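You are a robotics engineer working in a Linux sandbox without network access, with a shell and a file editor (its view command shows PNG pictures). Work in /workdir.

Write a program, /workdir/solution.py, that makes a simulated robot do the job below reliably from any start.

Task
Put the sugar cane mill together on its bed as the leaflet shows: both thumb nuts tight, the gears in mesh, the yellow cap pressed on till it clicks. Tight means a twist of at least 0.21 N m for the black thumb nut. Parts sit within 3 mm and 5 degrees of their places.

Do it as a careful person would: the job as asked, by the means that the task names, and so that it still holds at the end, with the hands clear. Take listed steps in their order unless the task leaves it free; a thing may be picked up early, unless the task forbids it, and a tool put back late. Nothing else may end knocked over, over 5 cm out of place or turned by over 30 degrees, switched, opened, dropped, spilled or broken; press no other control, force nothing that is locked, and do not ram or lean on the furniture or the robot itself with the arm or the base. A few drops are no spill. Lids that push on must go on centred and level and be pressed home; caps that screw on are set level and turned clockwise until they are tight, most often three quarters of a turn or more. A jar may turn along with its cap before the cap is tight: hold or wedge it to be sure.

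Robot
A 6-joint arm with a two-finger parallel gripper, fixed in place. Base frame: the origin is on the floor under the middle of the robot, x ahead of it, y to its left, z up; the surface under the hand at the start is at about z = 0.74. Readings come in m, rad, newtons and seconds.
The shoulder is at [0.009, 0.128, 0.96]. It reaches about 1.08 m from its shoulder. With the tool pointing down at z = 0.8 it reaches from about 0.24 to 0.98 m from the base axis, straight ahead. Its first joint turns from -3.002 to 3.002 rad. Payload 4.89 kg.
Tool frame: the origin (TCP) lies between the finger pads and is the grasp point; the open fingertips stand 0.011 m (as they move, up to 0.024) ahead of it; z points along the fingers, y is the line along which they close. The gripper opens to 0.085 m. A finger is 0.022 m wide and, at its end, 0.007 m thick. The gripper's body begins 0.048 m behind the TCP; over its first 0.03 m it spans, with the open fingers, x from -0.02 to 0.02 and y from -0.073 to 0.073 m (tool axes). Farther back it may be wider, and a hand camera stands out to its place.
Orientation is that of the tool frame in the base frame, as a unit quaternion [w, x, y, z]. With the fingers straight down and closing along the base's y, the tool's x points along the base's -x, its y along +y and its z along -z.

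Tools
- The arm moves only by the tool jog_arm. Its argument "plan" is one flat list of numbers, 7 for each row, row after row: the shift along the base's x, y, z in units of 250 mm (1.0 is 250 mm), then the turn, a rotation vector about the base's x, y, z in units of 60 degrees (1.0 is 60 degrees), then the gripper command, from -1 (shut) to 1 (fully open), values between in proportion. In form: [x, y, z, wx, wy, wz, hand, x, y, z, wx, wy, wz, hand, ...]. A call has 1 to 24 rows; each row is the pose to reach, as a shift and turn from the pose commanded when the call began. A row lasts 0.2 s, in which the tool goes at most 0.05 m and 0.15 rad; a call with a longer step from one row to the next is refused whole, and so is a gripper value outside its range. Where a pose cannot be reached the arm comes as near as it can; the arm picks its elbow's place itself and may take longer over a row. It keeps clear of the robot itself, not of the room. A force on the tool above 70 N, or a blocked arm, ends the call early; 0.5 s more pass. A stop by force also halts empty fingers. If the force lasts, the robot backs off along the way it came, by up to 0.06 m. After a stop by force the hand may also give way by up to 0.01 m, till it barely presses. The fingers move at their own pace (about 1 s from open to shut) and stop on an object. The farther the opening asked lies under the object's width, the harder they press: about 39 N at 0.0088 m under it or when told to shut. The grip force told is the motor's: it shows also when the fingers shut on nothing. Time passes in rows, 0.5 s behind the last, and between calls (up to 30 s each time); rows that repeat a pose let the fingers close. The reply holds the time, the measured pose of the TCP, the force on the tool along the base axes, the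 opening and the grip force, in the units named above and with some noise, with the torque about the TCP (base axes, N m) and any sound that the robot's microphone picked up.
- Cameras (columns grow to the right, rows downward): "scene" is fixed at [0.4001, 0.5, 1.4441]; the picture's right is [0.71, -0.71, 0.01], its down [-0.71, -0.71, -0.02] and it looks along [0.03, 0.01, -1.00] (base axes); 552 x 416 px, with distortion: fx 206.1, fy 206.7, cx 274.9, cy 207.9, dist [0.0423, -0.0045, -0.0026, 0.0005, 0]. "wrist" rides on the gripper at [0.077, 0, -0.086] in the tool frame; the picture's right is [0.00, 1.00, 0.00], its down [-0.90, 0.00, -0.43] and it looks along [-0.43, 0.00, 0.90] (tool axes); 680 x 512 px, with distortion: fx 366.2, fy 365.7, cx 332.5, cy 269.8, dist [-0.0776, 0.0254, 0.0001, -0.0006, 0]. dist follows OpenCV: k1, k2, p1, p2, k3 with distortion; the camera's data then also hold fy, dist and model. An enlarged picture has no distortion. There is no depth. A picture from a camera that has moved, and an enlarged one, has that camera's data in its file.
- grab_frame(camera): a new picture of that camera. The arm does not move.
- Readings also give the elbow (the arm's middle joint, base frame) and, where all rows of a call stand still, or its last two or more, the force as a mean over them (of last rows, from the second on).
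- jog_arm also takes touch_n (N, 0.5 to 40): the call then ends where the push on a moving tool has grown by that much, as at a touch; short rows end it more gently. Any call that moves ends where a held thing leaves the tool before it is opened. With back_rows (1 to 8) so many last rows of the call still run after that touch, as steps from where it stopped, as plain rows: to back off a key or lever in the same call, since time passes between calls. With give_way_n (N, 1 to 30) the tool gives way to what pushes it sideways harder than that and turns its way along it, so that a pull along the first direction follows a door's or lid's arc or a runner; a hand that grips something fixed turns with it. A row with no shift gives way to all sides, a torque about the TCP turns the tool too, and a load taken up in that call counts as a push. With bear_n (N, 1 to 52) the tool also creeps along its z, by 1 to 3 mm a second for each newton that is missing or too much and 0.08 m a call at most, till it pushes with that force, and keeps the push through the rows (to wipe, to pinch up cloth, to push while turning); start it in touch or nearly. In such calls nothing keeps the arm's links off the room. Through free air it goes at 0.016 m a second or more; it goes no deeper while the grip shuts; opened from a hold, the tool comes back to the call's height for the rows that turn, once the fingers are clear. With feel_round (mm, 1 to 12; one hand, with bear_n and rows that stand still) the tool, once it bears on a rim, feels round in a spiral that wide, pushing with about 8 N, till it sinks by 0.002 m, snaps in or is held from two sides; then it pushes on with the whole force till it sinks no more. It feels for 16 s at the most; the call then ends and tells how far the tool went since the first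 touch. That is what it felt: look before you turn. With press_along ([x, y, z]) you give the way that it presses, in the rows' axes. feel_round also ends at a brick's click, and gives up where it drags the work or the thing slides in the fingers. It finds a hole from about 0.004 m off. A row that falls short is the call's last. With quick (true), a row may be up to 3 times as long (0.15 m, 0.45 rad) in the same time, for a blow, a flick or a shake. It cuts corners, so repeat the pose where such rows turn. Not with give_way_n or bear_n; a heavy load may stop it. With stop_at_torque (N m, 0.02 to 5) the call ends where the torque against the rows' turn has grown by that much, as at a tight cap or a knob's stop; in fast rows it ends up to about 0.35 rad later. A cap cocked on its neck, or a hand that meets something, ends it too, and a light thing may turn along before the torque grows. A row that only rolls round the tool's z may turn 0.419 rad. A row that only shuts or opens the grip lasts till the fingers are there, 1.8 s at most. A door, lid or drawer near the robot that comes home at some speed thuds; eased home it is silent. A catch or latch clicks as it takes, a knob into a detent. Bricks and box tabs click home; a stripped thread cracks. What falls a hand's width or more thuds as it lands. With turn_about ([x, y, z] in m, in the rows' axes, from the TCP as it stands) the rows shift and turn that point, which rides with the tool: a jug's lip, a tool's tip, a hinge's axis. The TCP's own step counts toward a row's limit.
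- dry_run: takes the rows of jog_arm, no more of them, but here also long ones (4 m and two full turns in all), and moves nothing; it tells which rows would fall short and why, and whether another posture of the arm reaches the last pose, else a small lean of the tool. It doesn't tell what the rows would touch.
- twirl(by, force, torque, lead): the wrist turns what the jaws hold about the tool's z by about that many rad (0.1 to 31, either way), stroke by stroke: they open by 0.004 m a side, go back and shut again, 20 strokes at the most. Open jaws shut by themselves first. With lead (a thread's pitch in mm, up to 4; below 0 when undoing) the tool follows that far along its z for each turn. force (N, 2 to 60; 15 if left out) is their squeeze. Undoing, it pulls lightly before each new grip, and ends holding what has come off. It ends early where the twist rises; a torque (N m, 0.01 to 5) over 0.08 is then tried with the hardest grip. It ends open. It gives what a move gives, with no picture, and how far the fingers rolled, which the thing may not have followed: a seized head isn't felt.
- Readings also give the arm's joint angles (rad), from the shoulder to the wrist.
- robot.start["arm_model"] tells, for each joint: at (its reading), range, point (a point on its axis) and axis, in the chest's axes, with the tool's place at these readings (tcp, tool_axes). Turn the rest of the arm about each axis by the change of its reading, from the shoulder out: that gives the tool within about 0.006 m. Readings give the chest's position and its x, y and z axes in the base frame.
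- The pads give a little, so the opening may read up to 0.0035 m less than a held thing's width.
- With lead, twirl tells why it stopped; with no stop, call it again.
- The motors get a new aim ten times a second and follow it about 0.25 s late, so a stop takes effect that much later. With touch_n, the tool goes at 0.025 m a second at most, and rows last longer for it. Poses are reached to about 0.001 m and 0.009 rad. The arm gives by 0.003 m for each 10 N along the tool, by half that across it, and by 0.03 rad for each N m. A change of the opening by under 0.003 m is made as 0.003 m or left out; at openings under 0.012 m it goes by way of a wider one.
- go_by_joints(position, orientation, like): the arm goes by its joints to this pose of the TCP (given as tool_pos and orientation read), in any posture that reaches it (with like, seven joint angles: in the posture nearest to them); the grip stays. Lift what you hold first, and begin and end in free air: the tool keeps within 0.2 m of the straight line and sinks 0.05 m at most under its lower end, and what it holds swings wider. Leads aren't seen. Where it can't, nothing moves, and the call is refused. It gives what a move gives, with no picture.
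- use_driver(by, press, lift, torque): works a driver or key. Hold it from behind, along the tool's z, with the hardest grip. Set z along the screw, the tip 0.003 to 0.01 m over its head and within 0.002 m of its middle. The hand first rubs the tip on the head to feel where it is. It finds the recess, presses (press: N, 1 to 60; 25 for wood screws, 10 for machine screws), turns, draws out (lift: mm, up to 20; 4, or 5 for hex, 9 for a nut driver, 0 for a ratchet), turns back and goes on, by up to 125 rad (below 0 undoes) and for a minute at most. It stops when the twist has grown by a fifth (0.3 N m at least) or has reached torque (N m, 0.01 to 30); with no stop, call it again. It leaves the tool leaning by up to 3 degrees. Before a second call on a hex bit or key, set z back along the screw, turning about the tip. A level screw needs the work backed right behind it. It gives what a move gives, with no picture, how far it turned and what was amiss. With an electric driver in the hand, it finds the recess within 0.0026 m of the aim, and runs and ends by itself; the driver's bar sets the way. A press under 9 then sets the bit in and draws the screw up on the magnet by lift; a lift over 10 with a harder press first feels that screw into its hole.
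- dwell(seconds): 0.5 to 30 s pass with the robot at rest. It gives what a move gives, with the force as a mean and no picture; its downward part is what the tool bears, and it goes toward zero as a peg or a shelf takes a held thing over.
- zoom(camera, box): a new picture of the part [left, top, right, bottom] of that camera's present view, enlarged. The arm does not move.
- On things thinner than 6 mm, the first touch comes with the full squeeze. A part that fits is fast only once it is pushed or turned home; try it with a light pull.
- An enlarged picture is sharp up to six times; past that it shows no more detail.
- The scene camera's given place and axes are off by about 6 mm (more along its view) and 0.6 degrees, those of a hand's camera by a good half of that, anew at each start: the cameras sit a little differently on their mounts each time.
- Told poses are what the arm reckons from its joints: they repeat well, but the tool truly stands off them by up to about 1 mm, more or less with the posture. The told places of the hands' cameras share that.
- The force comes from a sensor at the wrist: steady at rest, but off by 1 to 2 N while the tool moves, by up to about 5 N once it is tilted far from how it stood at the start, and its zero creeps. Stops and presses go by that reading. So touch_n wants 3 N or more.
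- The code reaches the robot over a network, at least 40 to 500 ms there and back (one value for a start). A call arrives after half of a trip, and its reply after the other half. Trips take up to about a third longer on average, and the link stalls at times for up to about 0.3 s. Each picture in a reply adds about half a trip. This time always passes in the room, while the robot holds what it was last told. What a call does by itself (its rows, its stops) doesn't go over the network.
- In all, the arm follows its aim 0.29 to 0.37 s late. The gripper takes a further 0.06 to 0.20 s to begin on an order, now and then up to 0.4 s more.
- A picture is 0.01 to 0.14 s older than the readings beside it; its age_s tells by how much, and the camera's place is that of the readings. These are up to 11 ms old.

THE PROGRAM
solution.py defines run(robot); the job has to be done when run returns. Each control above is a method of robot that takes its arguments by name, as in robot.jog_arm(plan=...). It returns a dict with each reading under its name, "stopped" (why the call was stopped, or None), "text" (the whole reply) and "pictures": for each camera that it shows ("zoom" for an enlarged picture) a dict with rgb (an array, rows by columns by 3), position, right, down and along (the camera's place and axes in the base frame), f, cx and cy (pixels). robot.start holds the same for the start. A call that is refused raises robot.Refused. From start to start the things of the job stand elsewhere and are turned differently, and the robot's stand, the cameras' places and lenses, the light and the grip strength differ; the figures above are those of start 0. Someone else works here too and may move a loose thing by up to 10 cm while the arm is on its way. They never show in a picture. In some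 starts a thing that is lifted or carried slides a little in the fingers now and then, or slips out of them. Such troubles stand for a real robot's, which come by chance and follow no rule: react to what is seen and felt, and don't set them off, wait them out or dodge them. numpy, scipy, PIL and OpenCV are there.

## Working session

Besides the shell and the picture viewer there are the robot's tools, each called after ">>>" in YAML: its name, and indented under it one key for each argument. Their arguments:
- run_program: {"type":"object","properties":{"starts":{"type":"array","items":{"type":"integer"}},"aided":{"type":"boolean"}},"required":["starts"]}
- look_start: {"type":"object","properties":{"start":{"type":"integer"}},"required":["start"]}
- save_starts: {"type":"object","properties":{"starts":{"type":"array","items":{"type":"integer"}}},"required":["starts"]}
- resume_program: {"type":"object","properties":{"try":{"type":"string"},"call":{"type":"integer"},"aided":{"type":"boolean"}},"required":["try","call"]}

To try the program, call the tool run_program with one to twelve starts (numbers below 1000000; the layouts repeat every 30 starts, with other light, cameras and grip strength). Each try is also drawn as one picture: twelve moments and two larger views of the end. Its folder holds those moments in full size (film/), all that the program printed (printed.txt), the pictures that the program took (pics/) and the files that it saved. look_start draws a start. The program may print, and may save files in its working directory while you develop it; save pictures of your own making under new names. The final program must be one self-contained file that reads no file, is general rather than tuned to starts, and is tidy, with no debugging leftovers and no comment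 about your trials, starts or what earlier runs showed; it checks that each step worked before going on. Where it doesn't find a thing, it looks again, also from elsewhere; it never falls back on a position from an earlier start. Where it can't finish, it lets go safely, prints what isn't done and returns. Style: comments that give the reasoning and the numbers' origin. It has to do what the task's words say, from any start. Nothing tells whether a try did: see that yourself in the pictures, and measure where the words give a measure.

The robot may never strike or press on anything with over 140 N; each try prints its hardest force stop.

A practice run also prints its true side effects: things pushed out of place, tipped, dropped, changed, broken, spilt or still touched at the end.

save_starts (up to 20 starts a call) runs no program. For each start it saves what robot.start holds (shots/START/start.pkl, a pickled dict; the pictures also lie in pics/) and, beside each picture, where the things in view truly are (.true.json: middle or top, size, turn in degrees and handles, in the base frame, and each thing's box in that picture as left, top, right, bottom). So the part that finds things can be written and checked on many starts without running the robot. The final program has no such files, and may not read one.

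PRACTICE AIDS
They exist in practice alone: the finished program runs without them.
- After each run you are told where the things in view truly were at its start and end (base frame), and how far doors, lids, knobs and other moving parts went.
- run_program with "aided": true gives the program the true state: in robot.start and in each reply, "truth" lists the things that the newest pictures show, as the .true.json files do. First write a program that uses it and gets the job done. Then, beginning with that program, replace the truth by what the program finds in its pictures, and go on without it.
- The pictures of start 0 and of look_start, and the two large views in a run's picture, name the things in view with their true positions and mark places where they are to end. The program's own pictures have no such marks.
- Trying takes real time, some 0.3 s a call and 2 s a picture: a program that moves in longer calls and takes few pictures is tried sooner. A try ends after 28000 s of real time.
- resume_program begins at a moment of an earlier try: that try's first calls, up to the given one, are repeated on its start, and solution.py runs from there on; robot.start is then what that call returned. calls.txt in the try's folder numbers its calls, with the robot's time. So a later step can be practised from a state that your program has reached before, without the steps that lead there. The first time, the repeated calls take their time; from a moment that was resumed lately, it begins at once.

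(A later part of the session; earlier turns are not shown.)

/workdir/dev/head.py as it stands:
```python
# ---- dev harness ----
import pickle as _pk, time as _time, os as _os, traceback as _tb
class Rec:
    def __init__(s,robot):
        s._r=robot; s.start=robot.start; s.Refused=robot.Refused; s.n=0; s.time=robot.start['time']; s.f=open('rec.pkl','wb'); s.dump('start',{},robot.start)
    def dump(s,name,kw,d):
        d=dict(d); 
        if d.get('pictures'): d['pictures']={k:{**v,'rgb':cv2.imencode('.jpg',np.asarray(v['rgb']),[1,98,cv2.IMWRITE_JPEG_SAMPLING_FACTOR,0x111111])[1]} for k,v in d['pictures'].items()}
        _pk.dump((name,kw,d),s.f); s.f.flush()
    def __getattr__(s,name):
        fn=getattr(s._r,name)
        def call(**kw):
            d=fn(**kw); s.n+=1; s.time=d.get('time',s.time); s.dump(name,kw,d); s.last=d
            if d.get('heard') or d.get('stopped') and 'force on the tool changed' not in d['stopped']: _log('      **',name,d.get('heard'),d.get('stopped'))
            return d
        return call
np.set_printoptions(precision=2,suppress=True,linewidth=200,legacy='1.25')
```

```bash
cd /workdir && ls && ls dev src && wc -l src/* && cat dev/build.sh
```

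```text
__pycache__
dev
pics
runs
shots
solution.py
src
start0
dev:
base0.py
bed0.py
beds.pkl
build.sh
cal13.pkl
cal7.pkl
cal7b.pkl
cal7c.pkl
ed.py
head.py
layout.py
lib.py
mc
meas.py
meas2.py
meas3.py
mkdrop.sh
mkslip.sh
mont.py
replay.py
scene_0.pkl
scene_1.pkl
scene_10.pkl
scene_11.pkl
scene_12.pkl
scene_13.pkl
scene_14.pkl
scene_15.pkl
scene_16.pkl
scene_17.pkl
scene_19.pkl
scene_3.pkl
scene_4.pkl
scene_5.pkl
scene_6.pkl
scene_7.pkl
scene_8.pkl
scene_9.pkl
scenes_bak
showlog.py
src_bak1
src_bak2
src_bak3
src_bak4
src_bak5
state_0.pkl
state_1.pkl
state_10.pkl
state_11.pkl
state_12.pkl
state_13.pkl
state_14.pkl
state_15.pkl
state_16.pkl
state_17.pkl
state_2.pkl
state_3.pkl
state_4.pkl
state_5.pkl
state_6.pkl
state_7.pkl
state_8.pkl
state_9.pkl
t_absent.py
t_bed.py
t_cal.py
t_cal2.py
t_cal3.py
t_calls.py
t_case.py
t_col.py
t_crank.py
t_crank2.py
t_crop.py
t_fall.py
t_fall2.py
t_fall3.py
t_find.py
t_k2.py
t_kind.py
t_mc.py
t_place.py
t_plan.py
t_redo.py
t_right.py
t_show.py
t_sight.py
t_sight2.py
t_slips.py
t_state.py
t_truth.py
tail_drop.py
tail_exp.py
tail_slip.py
tail_survey.py
tail_survey2.py
tail_trace.py
truth.py
util.py
vis0.py

src:
10_geometry.py
20_models.py
30_vision.py
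40_arm.py
50_find.py
60_scene.py
70_plan.py
80_look.py
90_job.py
   283 src/10_geometry.py
   213 src/20_models.py
   190 src/30_vision.py
   156 src/40_arm.py
   185 src/50_find.py
   173 src/60_scene.py
   375 src/70_plan.py
   202 src/80_look.py
   364 src/90_job.py
  2141 total
#!/bin/bash
# build.sh TAIL : dev build; build.sh final : the real program
cd /workdir
cat src/*.py > dev/lib.py
if [ "$1" = final ]; then cp dev/lib.py solution.py; else cat dev/lib.py dev/head.py "$@" > solution.py; fi
python3 -m py_compile solution.py
```

```bash
cd /workdir && cat src/10_geometry* src/20_models*
```

```text
"""Put the sugar cane mill together as its leaflet shows.

The hand camera is calibrated on the bed and the fingers, and the table is surveyed. Then
each part in turn is looked at, taken with a grasp that clears its neighbours, measured in
the fingers, lowered onto its place by feel, let go and looked at again.

Lengths are in metres and angles in radians, except in the tables of shapes (millimetres).
A pose is a 4 x 4 matrix. The parts' sizes were measured in close-up pictures.
"""
import itertools
from functools import cached_property, lru_cache
from operator import itemgetter

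import cv2
import numpy as np
from scipy.optimize import least_squares
from scipy.spatial import cKDTree
from scipy.spatial.transform import Rotation

MM = 0.001
DEG = np.pi / 180
UP = np.array([0.0, 0.0, 1.0])
first = itemgetter(0)


class Setback(Exception):
    """A step did not work; looking again and repeating it may."""


class GiveUp(Exception):
    """The job cannot be finished."""


# ---------------------------------------------------------------------------- poses

def frame(axes=np.eye(3), origin=(0, 0, 0)):
    pose = np.eye(4)
    pose[:3, :3], pose[:3, 3] = axes, origin
    return pose


def shift(x=0.0, y=0.0, z=0.0):
    return frame(origin=(x, y, z))


def turn(x=0.0, y=0.0, z=0.0):
    """The pose that is turned by this rotation vector."""
    return frame(Rotation.from_rotvec([x, y, z]).as_matrix())


def twist(six):
    return shift(*six[:3]) @ turn(*six[3:6])


def inverse(pose):
    return frame(pose[:3, :3].T, -pose[:3, :3].T @ pose[:3, 3])


def carry(pose, points):
    """Points given in a pose's own axes, in the axes that the pose is given in."""
    return np.asarray(points, float) @ pose[:3, :3].T + pose[:3, 3]


def turn_between(start, end):
    return Rotation.from_matrix(end[:3, :3] @ start[:3, :3].T).as_rotvec()


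def swing(source, target):
    """The shortest rotation vector that turns one unit vector into another."""
    axis = np.cross(source, target)
    size = np.linalg.norm(axis)
    return axis / max(size, 1e-12) * np.arctan2(size, np.dot(source, target))


def turned(pose, rotation):
    """A pose turned about its own origin by a rotation vector in the outer axes."""
    return frame(turn(*rotation)[:3, :3] @ pose[:3, :3], pose[:3, 3])


def raised(pose, height):
    return shift(z=height) @ pose


def heading(vector):
    return np.arctan2(vector[1], vector[0])


def wrap(angle, period=2 * np.pi):
    return (angle + period / 2) % period - period / 2


def lean(axis):
    """The angle between an axis and the vertical, up or down."""
    return np.arccos(min(1.0, abs(axis[2])))


def upright(pose):
    return pose[2, 2] > np.cos(8 * DEG)


def about(point, rotation):
    return shift(*point) @ turn(*rotation) @ shift(*-point)


def six_of(pose):
    """The shift and the rotation vector that `twist` makes into this pose."""
    return np.r_[pose[:3, 3], Rotation.from_matrix(pose[:3, :3]).as_rotvec()]


def apart(one, other):
    return np.linalg.norm(one[:3, 3] - other[:3, 3])


def between(start, end, share, roll=None):
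    """A pose on the straight way between two: it tips the shortest way and rolls about its z."""
    tip = swing(start[:3, 2], end[:3, 2])
    shortest = turn_between(turned(start, tip), end) @ end[:3, 2]
    roll = shortest if roll is None else roll + wrap(shortest - roll)
    return shift(*(end[:3, 3] - start[:3, 3]) * share) @ turned(start, tip * share) @ turn(z=roll * share)


def hand_down(yaw, pitch=0.0):
    """Fingers down, the camera looking towards `yaw`; a positive pitch makes it look steeper."""
    return turn(z=yaw) @ turn(y=np.pi + pitch)


# ---------------------------------------------------------------------------- shapes

def spaced(low, high, step):
    return np.linspace(low, high, int(np.ceil(abs(high - low) / step)) + 1)


def ring_edge(radius, z, x, y, step):
    """Edge samples, each a point and the edge's direction there."""
    count = int(np.clip(2 * np.pi * radius / step, 12, 72))
    angle = (np.arange(count) + 0.5) * 2 * np.pi / count
    cos, sin = np.cos(angle), np.sin(angle)
    return np.c_[x + radius * cos, y + radius * sin, z + 0 * cos, -sin, cos, 0 * cos]


def line_edge(start, end, step):
    along = np.subtract(end, start)
    length = np.linalg.norm(along)
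    count = int(np.clip(length / step, 1, 30))
    share = (np.arange(count)[:, None] + 0.5) / count
    return np.c_[start + share * along, np.tile(along / length, (count, 1))]


def outline(corners):
    return list(zip(corners, corners[1:] + corners[:1]))


def box_lines(x0, x1, y0, y1, z0, z1):
    low, high = ([(x0, y0, z), (x1, y0, z), (x1, y1, z), (x0, y1, z)] for z in (z0, z1))
    return outline(low) + outline(high) + list(zip(low, high))


def drum_table(drums):
    return np.array([(*drum, 0, 0)[:5] for drum in drums], float).reshape(-1, 5) * MM


class Shape:
    """A rigid thing made of upright drums and boxes, with the edges that a camera sees of it.

    drums: (radius, low, high, x, y); boxes: (x0, x1, y0, y1, z0, z1); rims: (radius, z, x, y)
    of holes; lines: pairs of points. Plain drums and boxes hide things but show no edges; tapers
    (lower radius, upper radius, low, high, x, y) show only their outline. `hull` stands in for the
    shape where room is reckoned.
    """

    def __init__(self, drums=(), boxes=(), rims=(), lines=(), plain_drums=(), plain_boxes=(), tapers=(), hull=None):
        self.walls = [(drum[0], *drum) for drum in drum_table(drums)] + [np.multiply(row, MM) for row in tapers]
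        self.drums = drum_table([*drums, *plain_drums])
        self.boxes = np.array([*boxes, *plain_boxes], float).reshape(-1, 6) * MM
        self.rings = [np.array((*rim, 0, 0)[:4]) * MM for rim in rims]
        self.rings += [(r, z, x, y) for r, low, high, x, y in drum_table(drums) for z in (low, high)]
        self.lines = np.array([*lines, *(line for box in boxes for line in box_lines(*box))], float) * MM
        self.hull = hull or self
        self._fixed_edges = {}

    def edges(self, eye, step):
        """Samples of the edges and drum outlines that can be seen from `eye`."""
        grade = round(np.log(step) * 3)
        if grade not in self._fixed_edges:
            self._fixed_edges[grade] = np.vstack([ring_edge(*ring, step) for ring in self.rings]
                                                 + [line_edge(*line, step) for line in self.lines])
        found = [self._fixed_edges[grade]]
        for lower, upper, low, high, x, y in self.walls:
            # The outline runs along the tangents from the eye to the wall, drawn out to the eye's height.
            away, radius = eye[:2] - (x, y), lower + (upper - lower) * (eye[2] - low) / (high - low)
            if np.linalg.norm(away) > abs(radius):
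                half = np.arccos(radius / np.linalg.norm(away))
                for angle in (heading(away) - half, heading(away) + half):
                    out = np.array([np.cos(angle), np.sin(angle), 0])
                    found.append(line_edge(lower * out + (x, y, low), upper * out + (x, y, high), step))
        found = np.vstack(found)
        return found[~self.hides(found[:, :3], eye)]

    def hides(self, points, eye, grown=-0.15 * MM):
        """Which points lie behind the thing; it is shrunk a little so as not to hide its own skin."""
        ray = eye - points
        ray = np.where(np.abs(ray) < 1e-9, 1e-9, ray)
        cuts = [(self.boxes[:, None, k::2] + side * grown - points) / ray for k, side in ((0, -1), (1, 1))]
        enter, leave = np.minimum(*cuts).max(2), np.maximum(*cuts).min(2)
        hidden = (np.maximum(enter, 0) < np.minimum(leave, 1)).any(0)
        flat = (ray[:, :2] ** 2).sum(1)
        for radius, low, high, x, y in self.drums:
            off = points[:, :2] - (x, y)
            middle = -(off * ray[:, :2]).sum(1) / flat
            half = middle ** 2 - ((off ** 2).sum(1) - (radius + grown) ** 2) / flat
            half = np.sqrt(np.maximum(half, 0))
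            cuts = (low - grown - points[:, 2]) / ray[:, 2], (high + grown - points[:, 2]) / ray[:, 2]
            enter = np.maximum(middle - half, np.minimum(*cuts))
            leave = np.minimum(middle + half, np.maximum(*cuts))
            hidden |= np.maximum(enter, 0) < np.minimum(leave, 1)
        return hidden

    def distance(self, points):
        """Signed distances from points to the hull."""
        outs = [np.maximum(box[0::2] - points, points - box[1::2]).T for box in self.hull.boxes]
        outs += [(np.hypot(points[:, 0] - x, points[:, 1] - y) - radius,
                  np.maximum(low - points[:, 2], points[:, 2] - high), np.full(len(points), -1.0))
                 for radius, low, high, x, y in self.hull.drums]
        outs = np.array(outs)
        return (np.sqrt((np.maximum(outs, 0) ** 2).sum(1)) + np.minimum(outs.max(1), 0)).min(0)

    @cached_property
    def corners(self):
        """The extreme points of the hull's solids."""
        boxes = [list(itertools.product(*box.reshape(3, 2))) for box in self.hull.boxes]
        drums = [ring_edge(r, z, x, y, r / 4)[:, :3] for r, *ends, x, y in self.hull.drums for z in ends]
        return np.vstack(boxes + drums)

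    @cached_property
    def clouds(self):
        """Points on each solid of the hull, closer together than a finger is thick unless it is large."""
        clouds = []
        for box in self.hull.boxes:
            sides = [spaced(a, b, max(3.5 * MM, (b - a) / 50)) for a, b in box.reshape(3, 2)]
            grid = np.stack(np.meshgrid(*sides), -1).reshape(-1, 3)
            clouds.append(grid[(np.isclose(grid, box[0::2]) | np.isclose(grid, box[1::2])).any(1)])
        for radius, low, high, x, y in self.hull.drums:
            rings = [(radius, z) for z in spaced(low, high, 3.5 * MM)]
            rings += [(r, z) for r in spaced(0, radius, 5 * MM)[:-1] for z in (low, high)]
            clouds.append(np.vstack([ring_edge(r, z, x, y, 3.5 * MM)[:, :3] for r, z in rings]))
        return clouds

    @cached_property
    def skin(self):
        return np.vstack(self.clouds)

    @cached_property
    def middle(self):
        return (self.corners.min(0) + self.corners.max(0)) / 2

    @cached_property
    def size(self):
        """The radius of a ball round the middle that holds it."""
        return np.linalg.norm(self.corners - self.middle, axis=1).max()


class Thing:
    """A shape at a pose; `kind` is set for the loose things that are found by their colour."""

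    def __init__(self, shape, pose, kind=None):
        self.shape, self.pose, self.kind = shape, pose, kind

    @property
    def skin(self):
        return carry(self.pose, self.shape.skin)

    @property
    def middle(self):
        return carry(self.pose, self.shape.middle)

    def distance(self, points):
        return self.shape.distance(carry(inverse(self.pose), points))

    def hides(self, points, eye, grown):
        back = inverse(self.pose)
        return self.shape.hides(carry(back, points), carry(back, eye), grown)


# ---------------------------------------------------------------------------- the mill

# The bed's axes: the origin is the middle bush hole in the bed's floor, x runs along the row
# of holes (to the right as the leaflet draws it) and y points away from the spout.
TABLE_NOMINAL = 0.74
FLOOR_HEIGHT = 34 * MM
TABLE_XS, TABLE_YS = (-0.65, 0.65), (-0.27, 0.43)      # the table that the bed is bolted to
ROLLER_XS = (0, -50, 50)
STUD_XS = (-105, 105)
DRAIN_Y = -52
BED_RIMS = [(9.55, 0, x, 0) for x in ROLLER_XS] + [(15.6, 0, 0, DRAIN_Y)]
BED_WALLS = [(-130, 130, -80, -76, 0, 5), (-130, 130, 41, 45, 0, 5),
             (-130, -126, -80, 45, 0, 5), (126, 130, -80, 45, 0, 5)]
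BED_SOLIDS = BED_WALLS + [
    (-130, 130, -80, 45, -20, 0),
    (-128, -98, -70, 37, -34, -20), (98, 128, -70, 37, -34, -20),       # feet
    (-154, -128, -13, 13, -34, -26), (128, 154, -13, 13, -34, -26),     # bolted tabs
    (-5, 5, -101, -80, -20, -7)]                                        # spout
STUDS = [(3.9, 0, 100, x, 0) for x in STUD_XS]
BED_HOLES = Shape(rims=BED_RIMS, plain_drums=STUDS, plain_boxes=BED_WALLS)
BED = Shape(rims=BED_RIMS, plain_drums=STUDS, plain_boxes=BED_SOLIDS,
            lines=outline([(-130, -80, 5), (130, -80, 5), (130, 45, 5), (-130, 45, 5)]))

# The leaflet's board: y runs up its face, which leans back from its foot on the table.
LEAFLET_SLOPE = 62 * DEG
LEAFLET = Shape(plain_boxes=[(-210, 210, 0, 330, -4, 0)],
                lines=outline([(-210, 0, 0), (210, 0, 0), (210, 330, 0), (-210, 330, 0)]))


def square(side, z):
    half = side / 2
    return outline([(half, half, z), (-half, half, z), (-half, -half, z), (half, -half, z)])


def teeth(z):
    """The flanks and tips of a gear's twelve teeth, four of which face the flats of its bore."""
    tooth = [(20, -2.7, z), (24.5, -2.5, z), (28, -1.1, z), (28, 1.1, z), (24.5, 2.5, z), (20, 2.7, z)]
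    rows = [carry(turn(z=k * 30 * DEG), tooth) for k in range(12)]
    return [pair for row in rows for pair in zip(row, row[1:])]


def bevelled(radius, low, high, bevel=0.5):
    """A drum with both rims broken, as two drums."""
    return [(radius, low + bevel, high - bevel), (radius - bevel, low, high)]


def roller(square_top, pin=(), lines=()):
    """A roller from the tip of its journal: body, round neck, square shaft and the king's pin."""
    return Shape(drums=[(5, 2, 16), *bevelled(22.7, 16, 76, 0.8), (6, 76, 87), *pin], plain_drums=[(3.5, 0, 2)],
                 boxes=[(-4.2, 4.2, -4.2, 4.2, 87, square_top)], lines=lines)


def ring_marks(radius, *heights):
    return [(radius * np.cos(a), radius * np.sin(a), z) for z in heights for a in np.arange(8) * np.pi / 4]


class Cue:
    """How to spot a part: `marks` are points within it that show one of the colours from any side, `bare`
    are points that do not, which tell it from a shadow, and `tilts` (degrees) are how it may rest."""

    def __init__(self, colours, marks, tilts=(0,), bare=()):
        self.colours = set(colours.split())
        self.marks, self.bare = np.multiply(marks, MM), np.reshape(bare, (-1, 3)) * MM
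        self.tilts = [np.multiply(tilt if np.ndim(tilt) else (0, tilt, 0), DEG) for tilt in tilts]


class Kind:
    """A sort of loose thing. Its own z is its axis as it is fitted, measured from its underside.

    cues: one for the part as it is laid out, and one for how else it may lie after a fall.
    colours: all that it may pass for. period: the turn about z that leaves it looking the same (0 if it
    is round). holds: (x, low, high, width) of upright stretches that the fingers can pinch.
    """

    def __init__(self, name, count, shape, colours, cues, holds=(), period=0):
        self.name, self.count, self.shape, self.colours = name, count, shape, set(colours.split())
        self.cues, self.holds, self.period = cues, holds, period * DEG
        self.core = cues[0].marks.mean(0)

    def resting(self, tilt, level=0.0):
        """Its pose on a level surface, turned by the rotation vector `tilt`, with its core above the origin."""
        pose = turn(*tilt) @ shift(*-self.core)
        return raised(pose, level - carry(pose, self.shape.skin)[:, 2].min())

    def at(self, pose):
        return Thing(self.shape, pose, self)


# A fit mends some 10 degrees, so after a fall the tilts are tried twice that far apart.
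TUMBLED = np.arange(1, 10) * 20


def propped(rolls, pitches):
    """The tilts of a long part that has rolled about its length and has one end propped up."""
    return [six_of(turn(y=pitch * DEG) @ turn(x=roll * DEG))[3:] / DEG for roll in rolls for pitch in pitches]


def roller_cues(colour):
    """A roller stands on a narrow tip, so even as laid out it may have toppled, or lean on something."""
    marks = ring_marks(17, 20, 45, 70)
    return Cue(colour, marks, (0, 90, 75, 60, 45, 30)), Cue(colour, marks, (15, 105, 120, 135, 150))


SIDE = Kind("side roller", 2, roller(104, lines=square(5.4, 108)), "wood", roller_cues("wood"), [(0, 16, 76, 46)], 90)
KING = Kind("king roller", 1, roller(121, [(3.7, 121, 132)]), "dark shade metal", roller_cues("dark"),
            [(0, 16, 76, 46)], 90)
RACK = Kind("rack", 1,
            Shape(boxes=[(-144, 144, -34, 34, 0, 20)],
                  rims=[(15.6, 20, 109, 0)] + [(5.6, 20, x, 0) for x in (39, -35, -109)]),
            "wood", [Cue("wood", [(x, y, 18) for x in (-138, -70, 0, 70, 138) for y in (-28, 28)])], period=360)
PLATE_MARKS = [(x, y, 8) for x in (-118, -75, -25, 25, 75, 118) for y in (-17, 17)]
PLATE = Kind("top plate", 1,
             Shape(boxes=[(-122, 122, -22, 22, 0, 10)],
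                   rims=[(6.5, 10, x, 0) for x in ROLLER_XS] + [(4.7, 10, x, 0) for x in STUD_XS]),
             "green", [Cue("green", PLATE_MARKS),
                       Cue("green", PLATE_MARKS, propped((0, 30, -30, 60, -60, 90), (3, 12, 22, 35)))],
             [(x, 0, 10, 44) for x in (0, -15, 15, -45, 45, -75, 75, -110, 110)], 180)
# The thin disc halfway up a gear's teeth hides their far face.
GEAR = Kind("gear", 3,
            Shape(drums=[(12, 10, 22)], plain_drums=[(20, 0, 10), (28, 4, 6)],
                  lines=teeth(0) + teeth(10) + square(9.2, 0) + square(9.2, 22),
                  hull=Shape(drums=[(28, 0, 10), (12, 10, 22)])),
            "red", [Cue("red", ring_marks(18, 8)), Cue("red", ring_marks(19, 2, 8) + ring_marks(10, 20), TUMBLED)],
            [(0, 10, 22, 24), (0, 0, 10, 55.5)], 90)
ARM = dict(drums=[(12.5, 0, 12)], boxes=[(10, 117, -8, 8, 3, 11)])
HANDLE = dict(tapers=[(7.2, 10.4, 11, 21.5, 108, 0), (10.4, 11.3, 21.5, 46, 108, 0), (11.3, 8.8, 46, 56, 108, 0)],
              plain_drums=[(7.2, 11, 22, 108, 0), (10.4, 21.5, 47, 108, 0), (8.8, 46, 56, 108, 0)],
              rims=[(7.2, 11.2, 108, 0), (8.8, 56, 108, 0)])
HANDLE_MARKS = np.add(ring_marks(6, 25, 45), (108, 0, 0))
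CRANK = Kind("crank", 1,
             Shape(**ARM, **HANDLE, lines=square(9.2, 12),
                   hull=Shape(**ARM, plain_drums=[(11, 11, 53, 108, 0), (7.5, 53, 58, 108, 0)])),
             "wood dark shade metal",
             [Cue("wood", HANDLE_MARKS),
              Cue("wood metal", [(x, 0, 7) for x in range(-5, 116, 15)] + [(108, 0, z) for z in (20, 31, 42, 53)],
                  propped(range(-120, 181, 30), (0, 15, -15, 32, -32)))],
             [(x, 3, 11, 16) for x in (50, 35, 65, 76)] + [(108, 30, 52, 22)], 360)
BUSH = Kind("bush", 3, Shape(drums=[(9, 0, 12), *bevelled(14, 12, 20)], rims=[(5.4, 20), (5.4, 0)]),
            "yellow", [Cue("yellow", ring_marks(11, 17)), Cue("yellow", ring_marks(12, 17) + ring_marks(7, 2), TUMBLED)],
            [(0, 12, 20, 28), (0, 0, 12, 18)])
CAP = Kind("cap", 1,
           Shape(drums=[(11, 0, 11)], rims=[(10.7, 13), (4, 0)],
                 plain_drums=[(10.7, 11, 13), (9.5, 13, 14.3), (6, 14.3, 15.7)]),
           "yellow", [Cue("yellow", ring_marks(7, 9) + [(0, 0, 9)]), Cue("yellow", ring_marks(9, 2, 12), TUMBLED)],
           [(0, 0, 13, 22)])
# Standing, the grey parts show by their dark hollows. Upset, they show only by their many edges.
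NUT = Kind("thumb nut", 2, Shape(drums=[(9, 0, 3), *bevelled(14.8, 3, 15)], rims=[(4.2, 15), (4.2, 0)]),
           "dark shade metal",
           [Cue("dark", ring_marks(11, 11), bare=ring_marks(26, 8)), Cue("metal", ring_marks(13, 5, 13), TUMBLED)],
           [(0, 3, 15, 30)])
STRAINER = Kind("strainer", 1, Shape(drums=[(15, 0, 12), *bevelled(19, 12, 21)], rims=[(13, 21)]), "shade metal",
                [Cue("shade", ring_marks(8, 18), bare=ring_marks(16, 21)),
                 Cue("metal", ring_marks(13, 2) + ring_marks(17, 19), (0, *TUMBLED))],
                [(0, 12, 21, 38), (0, 0, 12, 30)])
PILLAR = Kind("pillar", 2, Shape(drums=bevelled(11, 0, 70), rims=[(4.4, 70), (4.4, 0)]), "shade metal",
              [Cue("shade", ring_marks(2, 70), bare=ring_marks(8, 70)),
               Cue("metal", ring_marks(9, 3, 35, 67), (90, 75, 60, 45, 30))], [(0, 0, 70, 22)])
# Large and plainly coloured things first, so that their holes and shadows are accounted for.
KINDS = [RACK, PLATE, GEAR, SIDE, KING, CRANK, BUSH, CAP, NUT, STRAINER, PILLAR]
# Squares, whose turn shows only in a close-up, and the steps in which it is open to doubt.
SQUARES = {SIDE: (Shape(boxes=[(-4.2, 4.2, -4.2, 4.2, 87, 104)]), 2 * DEG),
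           KING: (Shape(boxes=[(-4.2, 4.2, -4.2, 4.2, 87, 121)]), 2 * DEG),
           GEAR: (Shape(lines=square(9.2, 22), hull=Shape(drums=[(12, 21, 22)])), 30 * DEG)}

# The leaflet's steps in their order: the part, its seat in the bed's axes, its turn there, and the
# height above the seat at which it first meets a hole or a shaft. With a tooth of the king's gear
# pointing along the row, the side gears mesh when they stand half a tooth (15 degrees) round.
STEPS = ([(STRAINER, (0, DRAIN_Y, -12), 0, 12)]
         + [(BUSH, (x, 0, -12), 0, 12) for x in ROLLER_XS]
         + [(KING, (0, 0, -8), 0, 16)] + [(SIDE, (x, 0, -8), 15, 16) for x in ROLLER_XS[1:]]
         + [(PILLAR, (x, 0, 0), 0, 100) for x in STUD_XS]
         + [(PLATE, (0, 0, 70), 0, 55)]
         + [(NUT, (x, 0, 80), 0, 20) for x in STUD_XS]
         + [(GEAR, (0, 0, 80), 0, 45)] + [(GEAR, (x, 0, 80), 15, 21) for x in ROLLER_XS[1:]]
         + [(CRANK, (0, 0, 102), 0, 23), (CAP, (0, 0, 115), 0, 10)])


# ---------------------------------------------------------------------------- the hand

# Where the hand camera is meant to sit in the tool's axes: right, down, along and place.
CAMERA_TILT = 25.5 * DEG
MOUNT = shift(0.077, 0, -0.086) @ turn(y=-CAMERA_TILT) @ turn(z=np.pi / 2)
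FULL_OPENING = 0.085
# Crisp edges of the wide open fingers: their bevels, their pads and their ends.
FINGER_EDGES = np.vstack([line_edge(np.multiply(a, (1, side, 1)) * MM, np.multiply(b, (1, side, 1)) * MM, 0.7 * MM)
                          for side in (1, -1) for a, b in [
                              ((11, 44.37, 4), (11, 44.37, -21)), ((11, 49.54, 4), (11, 49.54, -21)),
                              ((11, 44.6, 7.45), (11, 48.6, 7.45)), ((-11, 42.93, 3), (-11, 42.93, -19)),
                              ((-5, 42.6, 10.15), (5, 42.6, 10.15))]])


def fingertip(opening):
    """How far the tips stand ahead of the TCP: 10.3 mm when open, then on the arc of a 57 mm link."""
    return (np.sqrt(57.2 ** 2 - (opening / MM / 2 - 5.3) ** 2) - 33.0) * MM


@lru_cache(64)
def hand_shape(opening, whole=True):
    """The gripper in the tool's axes; if `whole`, with its camera and the wrist."""
    pad, tip = opening / MM / 2, fingertip(opening) / MM
    finger = [(-11, 11, pad, pad + 7, tip - 38, tip),
              (-8, 8, pad + 7, pad + 13, tip - 38, tip - 6),
              (-19.5, 19.5, pad + 1, pad + 16, tip - 52, tip - 37),
              (-14, 14, pad + 16, pad + 34, tip - 60, tip - 42),
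              (-14, 14, pad + 20, max(50, pad + 34), tip - 72, tip - 55),
              (-19.5, 19.5, max(pad - 12, 3), pad + 12, tip - 68, tip - 50)]
    other = [(x0, x1, -y1, -y0, z0, z1) for x0, x1, y0, y1, z0, z1 in finger]
    body = [(-19.5, 19.5, -30, 30, -100, -48), (-19.5, 19.5, -72, 72, -98, tip - 68)]
    fittings = [(-56, -30, -14, 14, -123, -83), (30, 70, -8, 8, -128, -102), (62, 99, -15, 15, -117, -81)]
    wrist = [(39, -190, -99), (60, -300, -190)]
    return Shape(plain_boxes=finger + other + body + fittings * whole, plain_drums=wrist * whole)
```

```bash
cd /workdir && cat src/30_vision* src/40_arm*
```

```text
# ---------------------------------------------------------------------------- pictures

class View:
    """One undistorted picture and the pose of the camera that took it."""

    def __init__(self, picture, mount_error=np.eye(4), opening=None):
        axes = np.array([picture["right"], picture["down"], picture["along"]]).T
        self.told = frame(Rotation.from_matrix(axes).as_matrix(), picture["position"])
        self.pose = self.told @ mount_error
        self.tool = self.told @ inverse(MOUNT)
        self.focal = picture["f"]
        self.centre = np.array([picture["cx"], picture["cy"]])
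        self.rgb = np.asarray(picture["rgb"])
        self.size = np.array(self.rgb.shape[1::-1])
        self.hand = [] if opening is None else [Thing(hand_shape(round(opening, 4), False), self.tool)]
        self._cache = {}

    def cached(self, key, make):
        if key not in self._cache:
            self._cache[key] = make()
        return self._cache[key]

    def project(self, seen):
        """Pixels of points given in the camera's axes."""
        return seen[..., :2] / np.maximum(seen[..., 2:], 1e-3) * self.focal + self.centre

    def pixels(self, points):
        return self.project(carry(inverse(self.pose), points))

    def inside(self, pixels):
        return ((pixels > 2) & (pixels < self.size - 3)).all(-1)

    def on_plane(self, pixels, height):
        """Where the rays through these pixels meet the level plane at this height."""
        flat = (np.asarray(pixels, float) - self.centre) / self.focal
        rays = np.concatenate([flat, np.ones_like(flat[..., :1])], -1) @ self.pose[:3, :3].T
        return self.pose[:3, 3] + rays * (height - self.pose[2, 3]) / np.minimum(rays[..., 2:], -1e-3)

    def pixel_size(self, point):
        return np.linalg.norm(point - self.pose[:3, 3]) / self.focal

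    def shows(self, point):
        """Whether a point is in the picture and not behind the fingers."""
        return bool(self.inside(self.pixels(point))) and not any(
            hand.hides(point[None], self.pose[:3, 3], 0)[0] for hand in self.hand)

    def outlines(self, thing):
        """The top height and the outline in pixels of each of a thing's solids."""
        def make():
            found = []
            for cloud in thing.shape.clouds:
                points = carry(thing.pose, cloud)
                seen = carry(inverse(self.pose), points)
                pixels = self.project(seen[seen[:, 2] > 0.02])
                if len(pixels) > 2:
                    found.append((points[:, 2].max(), cv2.convexHull(np.round(pixels).astype(np.int32))))
            return found
        return self.cached((thing.shape, thing.pose.tobytes()), make)

    def heights(self, things, colours, within):
        """For each pixel, how high the tallest known solid in it stands: what is lower may be hidden.

        Things of these colours count as 2 m high, and so does all beyond the thing `within`, if one is given.
        """
        heights = np.full(self.rgb.shape[:2], 0 if within is None else 2, np.float32)
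        solids = [(2.0 if thing.kind and colours & thing.kind.colours else top, corners)
                  for thing in [*self.hand, *things, within] if thing for top, corners in self.outlines(thing)]
        for top, corners in sorted(solids, key=first):
            cv2.fillConvexPoly(heights, corners, float(top))
        return cv2.dilate(heights, np.ones((5, 5)))

    def paint(self, colours, white):
        """Where the picture shows any of some of the parts' colours; `white` is the table's colour.

        The limits lie between the parts' measured spreads of log colour ratio and of lightness.
        """
        def make():
            rgb = cv2.blur(self.rgb.astype(np.float32), (3, 3)) / white + 0.02
            red, blue = np.log(rgb[..., 0] / rgb[..., 1]), np.log(rgb[..., 2] / rgb[..., 1])
            light = rgb.mean(2)
            plain = light[(np.abs(red) < 0.06) & (np.abs(blue) < 0.1) & (light > 0.6)]
            light = light / (np.median(plain) if plain.size > 0.1 * light.size else 1.0)
            grey = (np.abs(red) < 0.22) & (blue > -0.3)
            # Shadows are soft, so it is sharp edges, and the gaps between them, that show bare metal.
            sharp = np.linalg.norm(self.slopes, axis=(0, 3)) > 0.06
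            gap = int(0.012 / self.pixel_size(self.on_plane(self.size / 2, TABLE_NOMINAL))) | 1
            sharp = cv2.morphologyEx(np.uint8(sharp & grey), cv2.MORPH_CLOSE, np.ones((gap, gap))) > 0
            return {"green": red < -0.25, "red": red > 0.42, "metal": sharp | grey & (light < 0.4),
                    "wood": (red > 0.08) & (red < 0.35) & (blue > -0.65) & (blue < -0.16) & (light > 0.38),
                    "yellow": (red > -0.15) & (red < 0.4) & (blue < np.where(light > 0.9, -0.22, -0.55)),
                    "dark": grey & (light < 0.56), "shade": grey & (light < 0.68)}
        return np.any([self.cached("paint", make)[colour] for colour in colours], 0).astype(np.float32)

    @cached_property
    def tones(self):
        """Logarithmic colour, so that an edge counts the same in shade as in light."""
        return cv2.GaussianBlur(np.log(self.rgb + np.float32(25)), (0, 0), 0.8)

    @cached_property
    def slopes(self):
        return np.array([cv2.Sobel(self.tones, -1, *order) / 8 for order in ((1, 0), (0, 1))])

    def edge_field(self, blur):
        """Twice the edge normal's angle as (cos, sin), shrunk where the edge is no more than grain."""
        def make():
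            gx, gy = self.slopes
            xx, yy, xy = (cv2.GaussianBlur(p.sum(2), (0, 0), blur) for p in (gx * gx, gy * gy, gx * gy))
            return np.dstack([xx - yy, 2 * xy]) / (xx + yy + 3 * np.median(xx + yy))[..., None]
        return self.cached(blur, make)

    def edges(self, shape, pose, blockers=(), spacing=5):
        """A shape's edge samples that this picture can show, about `spacing` pixels apart."""
        eye = self.pose[:3, 3]
        edges = shape.edges(carry(inverse(pose), eye), spacing * self.pixel_size(carry(pose, shape.middle)))
        points = carry(pose, edges[:, :3])
        free = self.inside(self.pixels(points))
        for other in [*self.hand, *blockers]:
            free &= ~other.hides(points, eye, 0.3 * MM)
        return edges[free]

    def trace(self, edges, pose, offsets=np.zeros(3)):
        """Pixels and picture normals of edge samples at a pose in the camera's axes."""
        points = carry(pose, edges[:, :3]) + offsets
        pixels = self.project(points)
        along = self.project(points + 1e-5 * edges[:, 3:] @ pose[:3, :3].T) - pixels
        return pixels, along[..., ::-1] * (1, -1) / (np.linalg.norm(along, axis=-1, keepdims=True) + 1e-12)

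    def agreement(self, edges, pose, offsets=np.zeros((1, 3)), blur=1.0):
        """For each offset of a pose, how well the picture's edges follow a shape's: 0 is chance, 1 is all."""
        if len(edges) == 0:
            return np.zeros(len(offsets))
        pixels, normals = self.trace(edges, inverse(self.pose) @ pose, (offsets @ self.pose[:3, :3])[:, None])
        field = sample(self.edge_field(blur), pixels)
        nx, ny = normals[..., 0], normals[..., 1]
        return (field[..., 0] * (nx * nx - ny * ny) + field[..., 1] * 2 * nx * ny).mean(1)

    def crossings(self, pixels, normals, reach):
        """Places (pixels along each normal) and strengths of the edges that the normals cross."""
        steps = np.arange(-reach - 1, reach + 1.1, 0.5)
        line = pixels[:, None] + steps[:, None] * normals[:, None]
        beside = (normals[:, ::-1] * (1, -1))[:, None]
        profile = sum(sample(self.tones, line + k * beside, cv2.BORDER_REPLICATE) for k in (-1.5, 0, 1.5)) / 3
        slope = np.linalg.norm(profile[:, 2:] - profile[:, :-2], axis=2)
        before, here, after = slope[:, :-2], slope[:, 1:-1], slope[:, 2:]
        peak = (here > before) & (here >= after)
        fine = 0.25 * (before - after) / np.where(peak, before - 2 * here + after, -1)
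        return steps[2:-2] + fine * peak, here * peak


def sample(image, pixels, border=cv2.BORDER_CONSTANT):
    """An image's values at rows of pixels, in batches that OpenCV can take."""
    return np.concatenate([cv2.remap(image, pixels[k:k + 30000].astype(np.float32), None, cv2.INTER_LINEAR,
                                     borderMode=border) for k in range(0, len(pixels), 30000)])


def fit_edges(sightings, spread, widths):
    """Fit unknowns, all zero at first, so that model edges fall on picture edges.

    sightings: (view, edge samples, function from the unknowns to the pose in the camera's axes).
    spread: how far each unknown is likely to be from zero. widths: how far, in pixels, an edge
    is looked for in each round. Every nearby picture edge pulls by its strength and nearness,
    so that a wrong neighbour loses out as the width shrinks.
    """
    sightings = [s for s in sightings if len(s[1])]
    unknowns, prior = np.zeros(len(spread)), np.diag(np.asarray(spread, float) ** -2)
    for width in widths if sightings else ():
        slopes, places, strengths = [], [], []
        for view, edges, pose_of in sightings:
            pixels, normals = view.trace(edges, pose_of(unknowns))
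            moved = [view.project(carry(pose_of(unknowns + nudge), edges[:, :3]))
                     for nudge in 1e-5 * np.eye(len(spread))]
            slopes.append(((np.array(moved) - pixels) * normals).sum(2).T / 1e-5)
            place, strength = view.crossings(pixels, normals, int(2.5 * width) + 2)
            places.append(place)
            strengths.append(strength * view.inside(pixels)[:, None])
        slopes, places, strengths = np.vstack(slopes), np.vstack(places), np.vstack(strengths)
        step = np.zeros(len(spread))
        for _ in range(8):
            miss = (places - (slopes @ step)[:, None]) / width
            pull = np.minimum(strengths, 0.3) ** 2 * np.exp(-0.5 * miss ** 2)
            # Steps in tone under 3 % a pixel are mostly grain or shading.
            pull /= pull.sum(1, keepdims=True) + 0.03 ** 2
            # Neighbouring samples err alike, so only about one in four is worth counting.
            scale = 0.25 / width ** 2
            step = np.linalg.solve(scale * (slopes.T * pull.sum(1)) @ slopes + prior,
                                   scale * slopes.T @ (pull * places).sum(1) - prior @ unknowns)
        unknowns = unknowns + step
    return unknowns


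# ---------------------------------------------------------------------------- the arm

ROW_SHIFT, ROW_TURN, MOST_ROWS = 0.048, 0.14, 24     # just inside what jog_arm allows
NEAREST = 0.46                                       # a tool nearer to the first joint folds the arm far back
JOINTS = [0, 1, 3, 4, 5, 6]                          # the third of the seven readings is a dummy


class Arm:
    """Moves, grips and pictures, with the latest readings."""

    def __init__(self, robot):
        self.robot = robot
        self.model = {key: np.array(value) for key, value in robot.start["arm_model"].items()}
        self.chest = frame(np.array(robot.start["chest axes"]).T, robot.start["chest position"])
        self.foot = carry(self.chest, self.model["point"][0])
        self.mount_error = np.eye(4)
        self.heard = ""
        # The told places of the TCP and of the camera differ by a steady fraction of a millimetre.
        # The camera's has more digits, so the readings are brought into line with it.
        self.bias = np.zeros(3)
        self.read(robot.start)
        self.grip = 2 * min(self.opening / FULL_OPENING, 1.0) - 1
        self.frame_size = np.array(robot.start["pictures"]["wrist"]["rgb"].shape[1::-1])
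        self.lens = robot.start["pictures"]["wrist"]

    def read(self, reply):
        w, x, y, z = reply["orientation"]
        self.pose = frame(Rotation.from_quat([x, y, z, w]).as_matrix(), reply["tool_pos"] + self.bias)
        self.joints = np.array(reply["joint angles"])[JOINTS]
        self.opening = reply["gripper_width"]
        self.force = np.array(reply.get("mean force", reply["force"]))
        self.squeeze = reply["gripper_force"]
        self.heard += str(reply.get("heard") or "")
        return reply

    def forward(self, joints):
        """The tool's pose at these joint angles, and each joint's axis and a point on it."""
        pose, axes, points = self.chest, [], []
        for k, angle in zip(JOINTS, joints):
            point, axis = self.model["point"][k], self.model["axis"][k]
            axes.append(pose[:3, :3] @ axis)
            points.append(carry(pose, point))
            pose = pose @ shift(*point) @ turn(*axis * (angle - self.model["at"][k])) @ shift(*-point)
        return pose @ frame(self.model["tool_axes"].T, self.model["tcp"]), np.array(axes), np.array(points)

    @staticmethod
    def ease(joints):
        """How far a posture is from an awkward one; below zero if it is awkward.

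        The robot's mast and body are in the way of an arm that is turned far to the right, leant back or
        folded under. The other limits are the stretched elbow, the wrist's singular line and the roll's stops.
        """
        base, shoulder, elbow, _, wrist, roll = joints
        return min(base + 1.78, shoulder + 0.25, 2.6 - elbow, 3.25 - shoulder - elbow,
                   elbow - 0.3, 1.17 - abs(wrist - np.pi / 2), 2.85 - abs(roll))

    def solve(self, target, slack=0.0):
        """Joint angles for a pose in the start's elbow-up posture, or None if it is more awkward than `slack`."""
        joints = self.model["at"][JOINTS].astype(float)
        home = self.forward(joints)[0]
        joints[0] += wrap(heading(target[:3, 3] - self.foot) - heading(home[:3, 3] - self.foot))
        joints[5] += wrap(joints[0] - self.model["at"][0] - heading(target[:3, 1]) + heading(home[:3, 1]))
        for _ in range(25):
            pose, axes, points = self.forward(joints)
            error = np.r_[target[:3, 3] - pose[:3, 3], turn_between(pose, target)]
            if np.abs(error).max() < 1e-4:
                break
            slopes = np.c_[np.cross(axes, pose[:3, 3] - points), axes].T
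            step = np.linalg.solve(slopes.T @ slopes + 1e-5 * np.eye(6), slopes.T @ error)
            joints += step / max(1.0, np.abs(step).max() / 0.5)
        else:
            return None
        joints[5] = wrap(joints[5])
        return joints if self.ease(joints) > -slack else None

    def jog(self, steps, **options):
        """Run rows, each a shift and a rotation vector from where the tool is aimed now."""
        rows = np.c_[np.array(steps) / np.repeat([0.25, 60 * DEG], 3), np.full(len(steps), self.grip)]
        return self.read(self.robot.jog_arm(plan=rows.ravel().tolist(), **options))

    def outwards(self, pose):
        """The level vector from the arm's first joint to a pose."""
        return (pose[:3, 3] - self.foot) * (1, 1, 0)

    def way_to(self, start, end, speed):
        """Poses 0.2 s apart on the way to `end`: straight, but not across the arm's own foot."""
        joints, final = self.solve(start), self.solve(end)
        joints = self.joints if joints is None else joints
        # Roll the way round that the wrist's stops allow.
        roll = None if final is None else (final[5] - joints[5]) - (final[0] - joints[0])
        least = min(NEAREST, *(np.linalg.norm(self.outwards(pose)) for pose in (start, end)))

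        def at(share):
            pose = between(start, end, share, roll)
            out = self.outwards(pose)
            return shift(*out * max(0.0, least / np.linalg.norm(out) - 1)) @ pose

        rough = [at(share) for share in np.linspace(0, 1, 11)]
        rows = max(max(apart(a, b) / min(0.2 * speed, ROW_SHIFT), np.linalg.norm(turn_between(a, b)) / ROW_TURN)
                   for a, b in zip(rough, rough[1:]))
        # Eased rows peak at 1.5 times their mean length.
        share = np.linspace(0, 1, int(1.5 * 10 * rows) + 2)
        return [at(s) for s in share ** 2 * (3 - 2 * share)]

    def follow(self, poses, **options):
        """Run through poses, the first of which is where the tool is; the reason for an early end, if any."""
        for k in range(0, len(poses) - 1, MOST_ROWS):
            base = poses[k]
            reply = self.jog([np.r_[pose[:3, 3] - base[:3, 3], turn_between(base, pose)]
                              for pose in poses[k + 1:k + 1 + MOST_ROWS]], **options)
            if reply["stopped"] or "out of reach" in reply["text"]:
                return reply["stopped"] or "out of reach"
        return None

    def move(self, *targets, speed=0.2):
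        """Go straight from pose to pose through free air."""
        poses = [self.pose]
        for target in targets:
            poses += self.way_to(poses[-1], target, speed)[1:]
        ended = self.follow(poses + poses[-1:])
        if ended:
            raise Setback(f"a move ended early: {ended}")

    def feel(self, way, step=1 * MM, force=3.0):
        """Go by the vector `way` in short rows until something is touched; whether it was."""
        count = int(np.ceil(np.linalg.norm(way) / step))
        ended = self.follow([shift(*way * k / count) @ self.pose for k in range(count + 1)], touch_n=force)
        if ended and "force on the tool changed" not in ended:
            raise Setback(f"a move ended early: {ended}")
        return bool(ended)

    def weigh(self):
        """The steady force on the tool."""
        self.read(self.robot.dwell(seconds=0.5))
        return self.force

    def set_opening(self, opening):
        self.grip = float(np.clip(2 * opening / FULL_OPENING - 1, -1, 1))
        self.jog(np.zeros((2, 6)))

    def picture(self, point=None, span=None):
        """An enlarged hand camera picture `span` wide round a point, or the whole view."""
        box = np.r_[0, 0, self.frame_size]
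        if point is not None:
            seen = carry(inverse(self.pose @ MOUNT @ self.mount_error), point)
            middle = seen[:2] / seen[2] * self.lens["f"] + (self.lens["cx"], self.lens["cy"])
            half = self.frame_size / 2 * np.clip(span / seen[2] * self.lens["f"] / self.frame_size[0], 1 / 6, 1)
            middle = np.clip(middle, half, self.frame_size - half)
            box = np.r_[middle - half, middle + half]
        reply = self.robot.zoom(camera="wrist", box=[int(round(edge)) for edge in box])
        view = View(reply["pictures"]["zoom"], self.mount_error, self.opening)
        self.bias = self.bias + 0.3 * (view.tool[:3, 3] - self.pose[:3, 3])
        self.pose = view.tool
        return view
```

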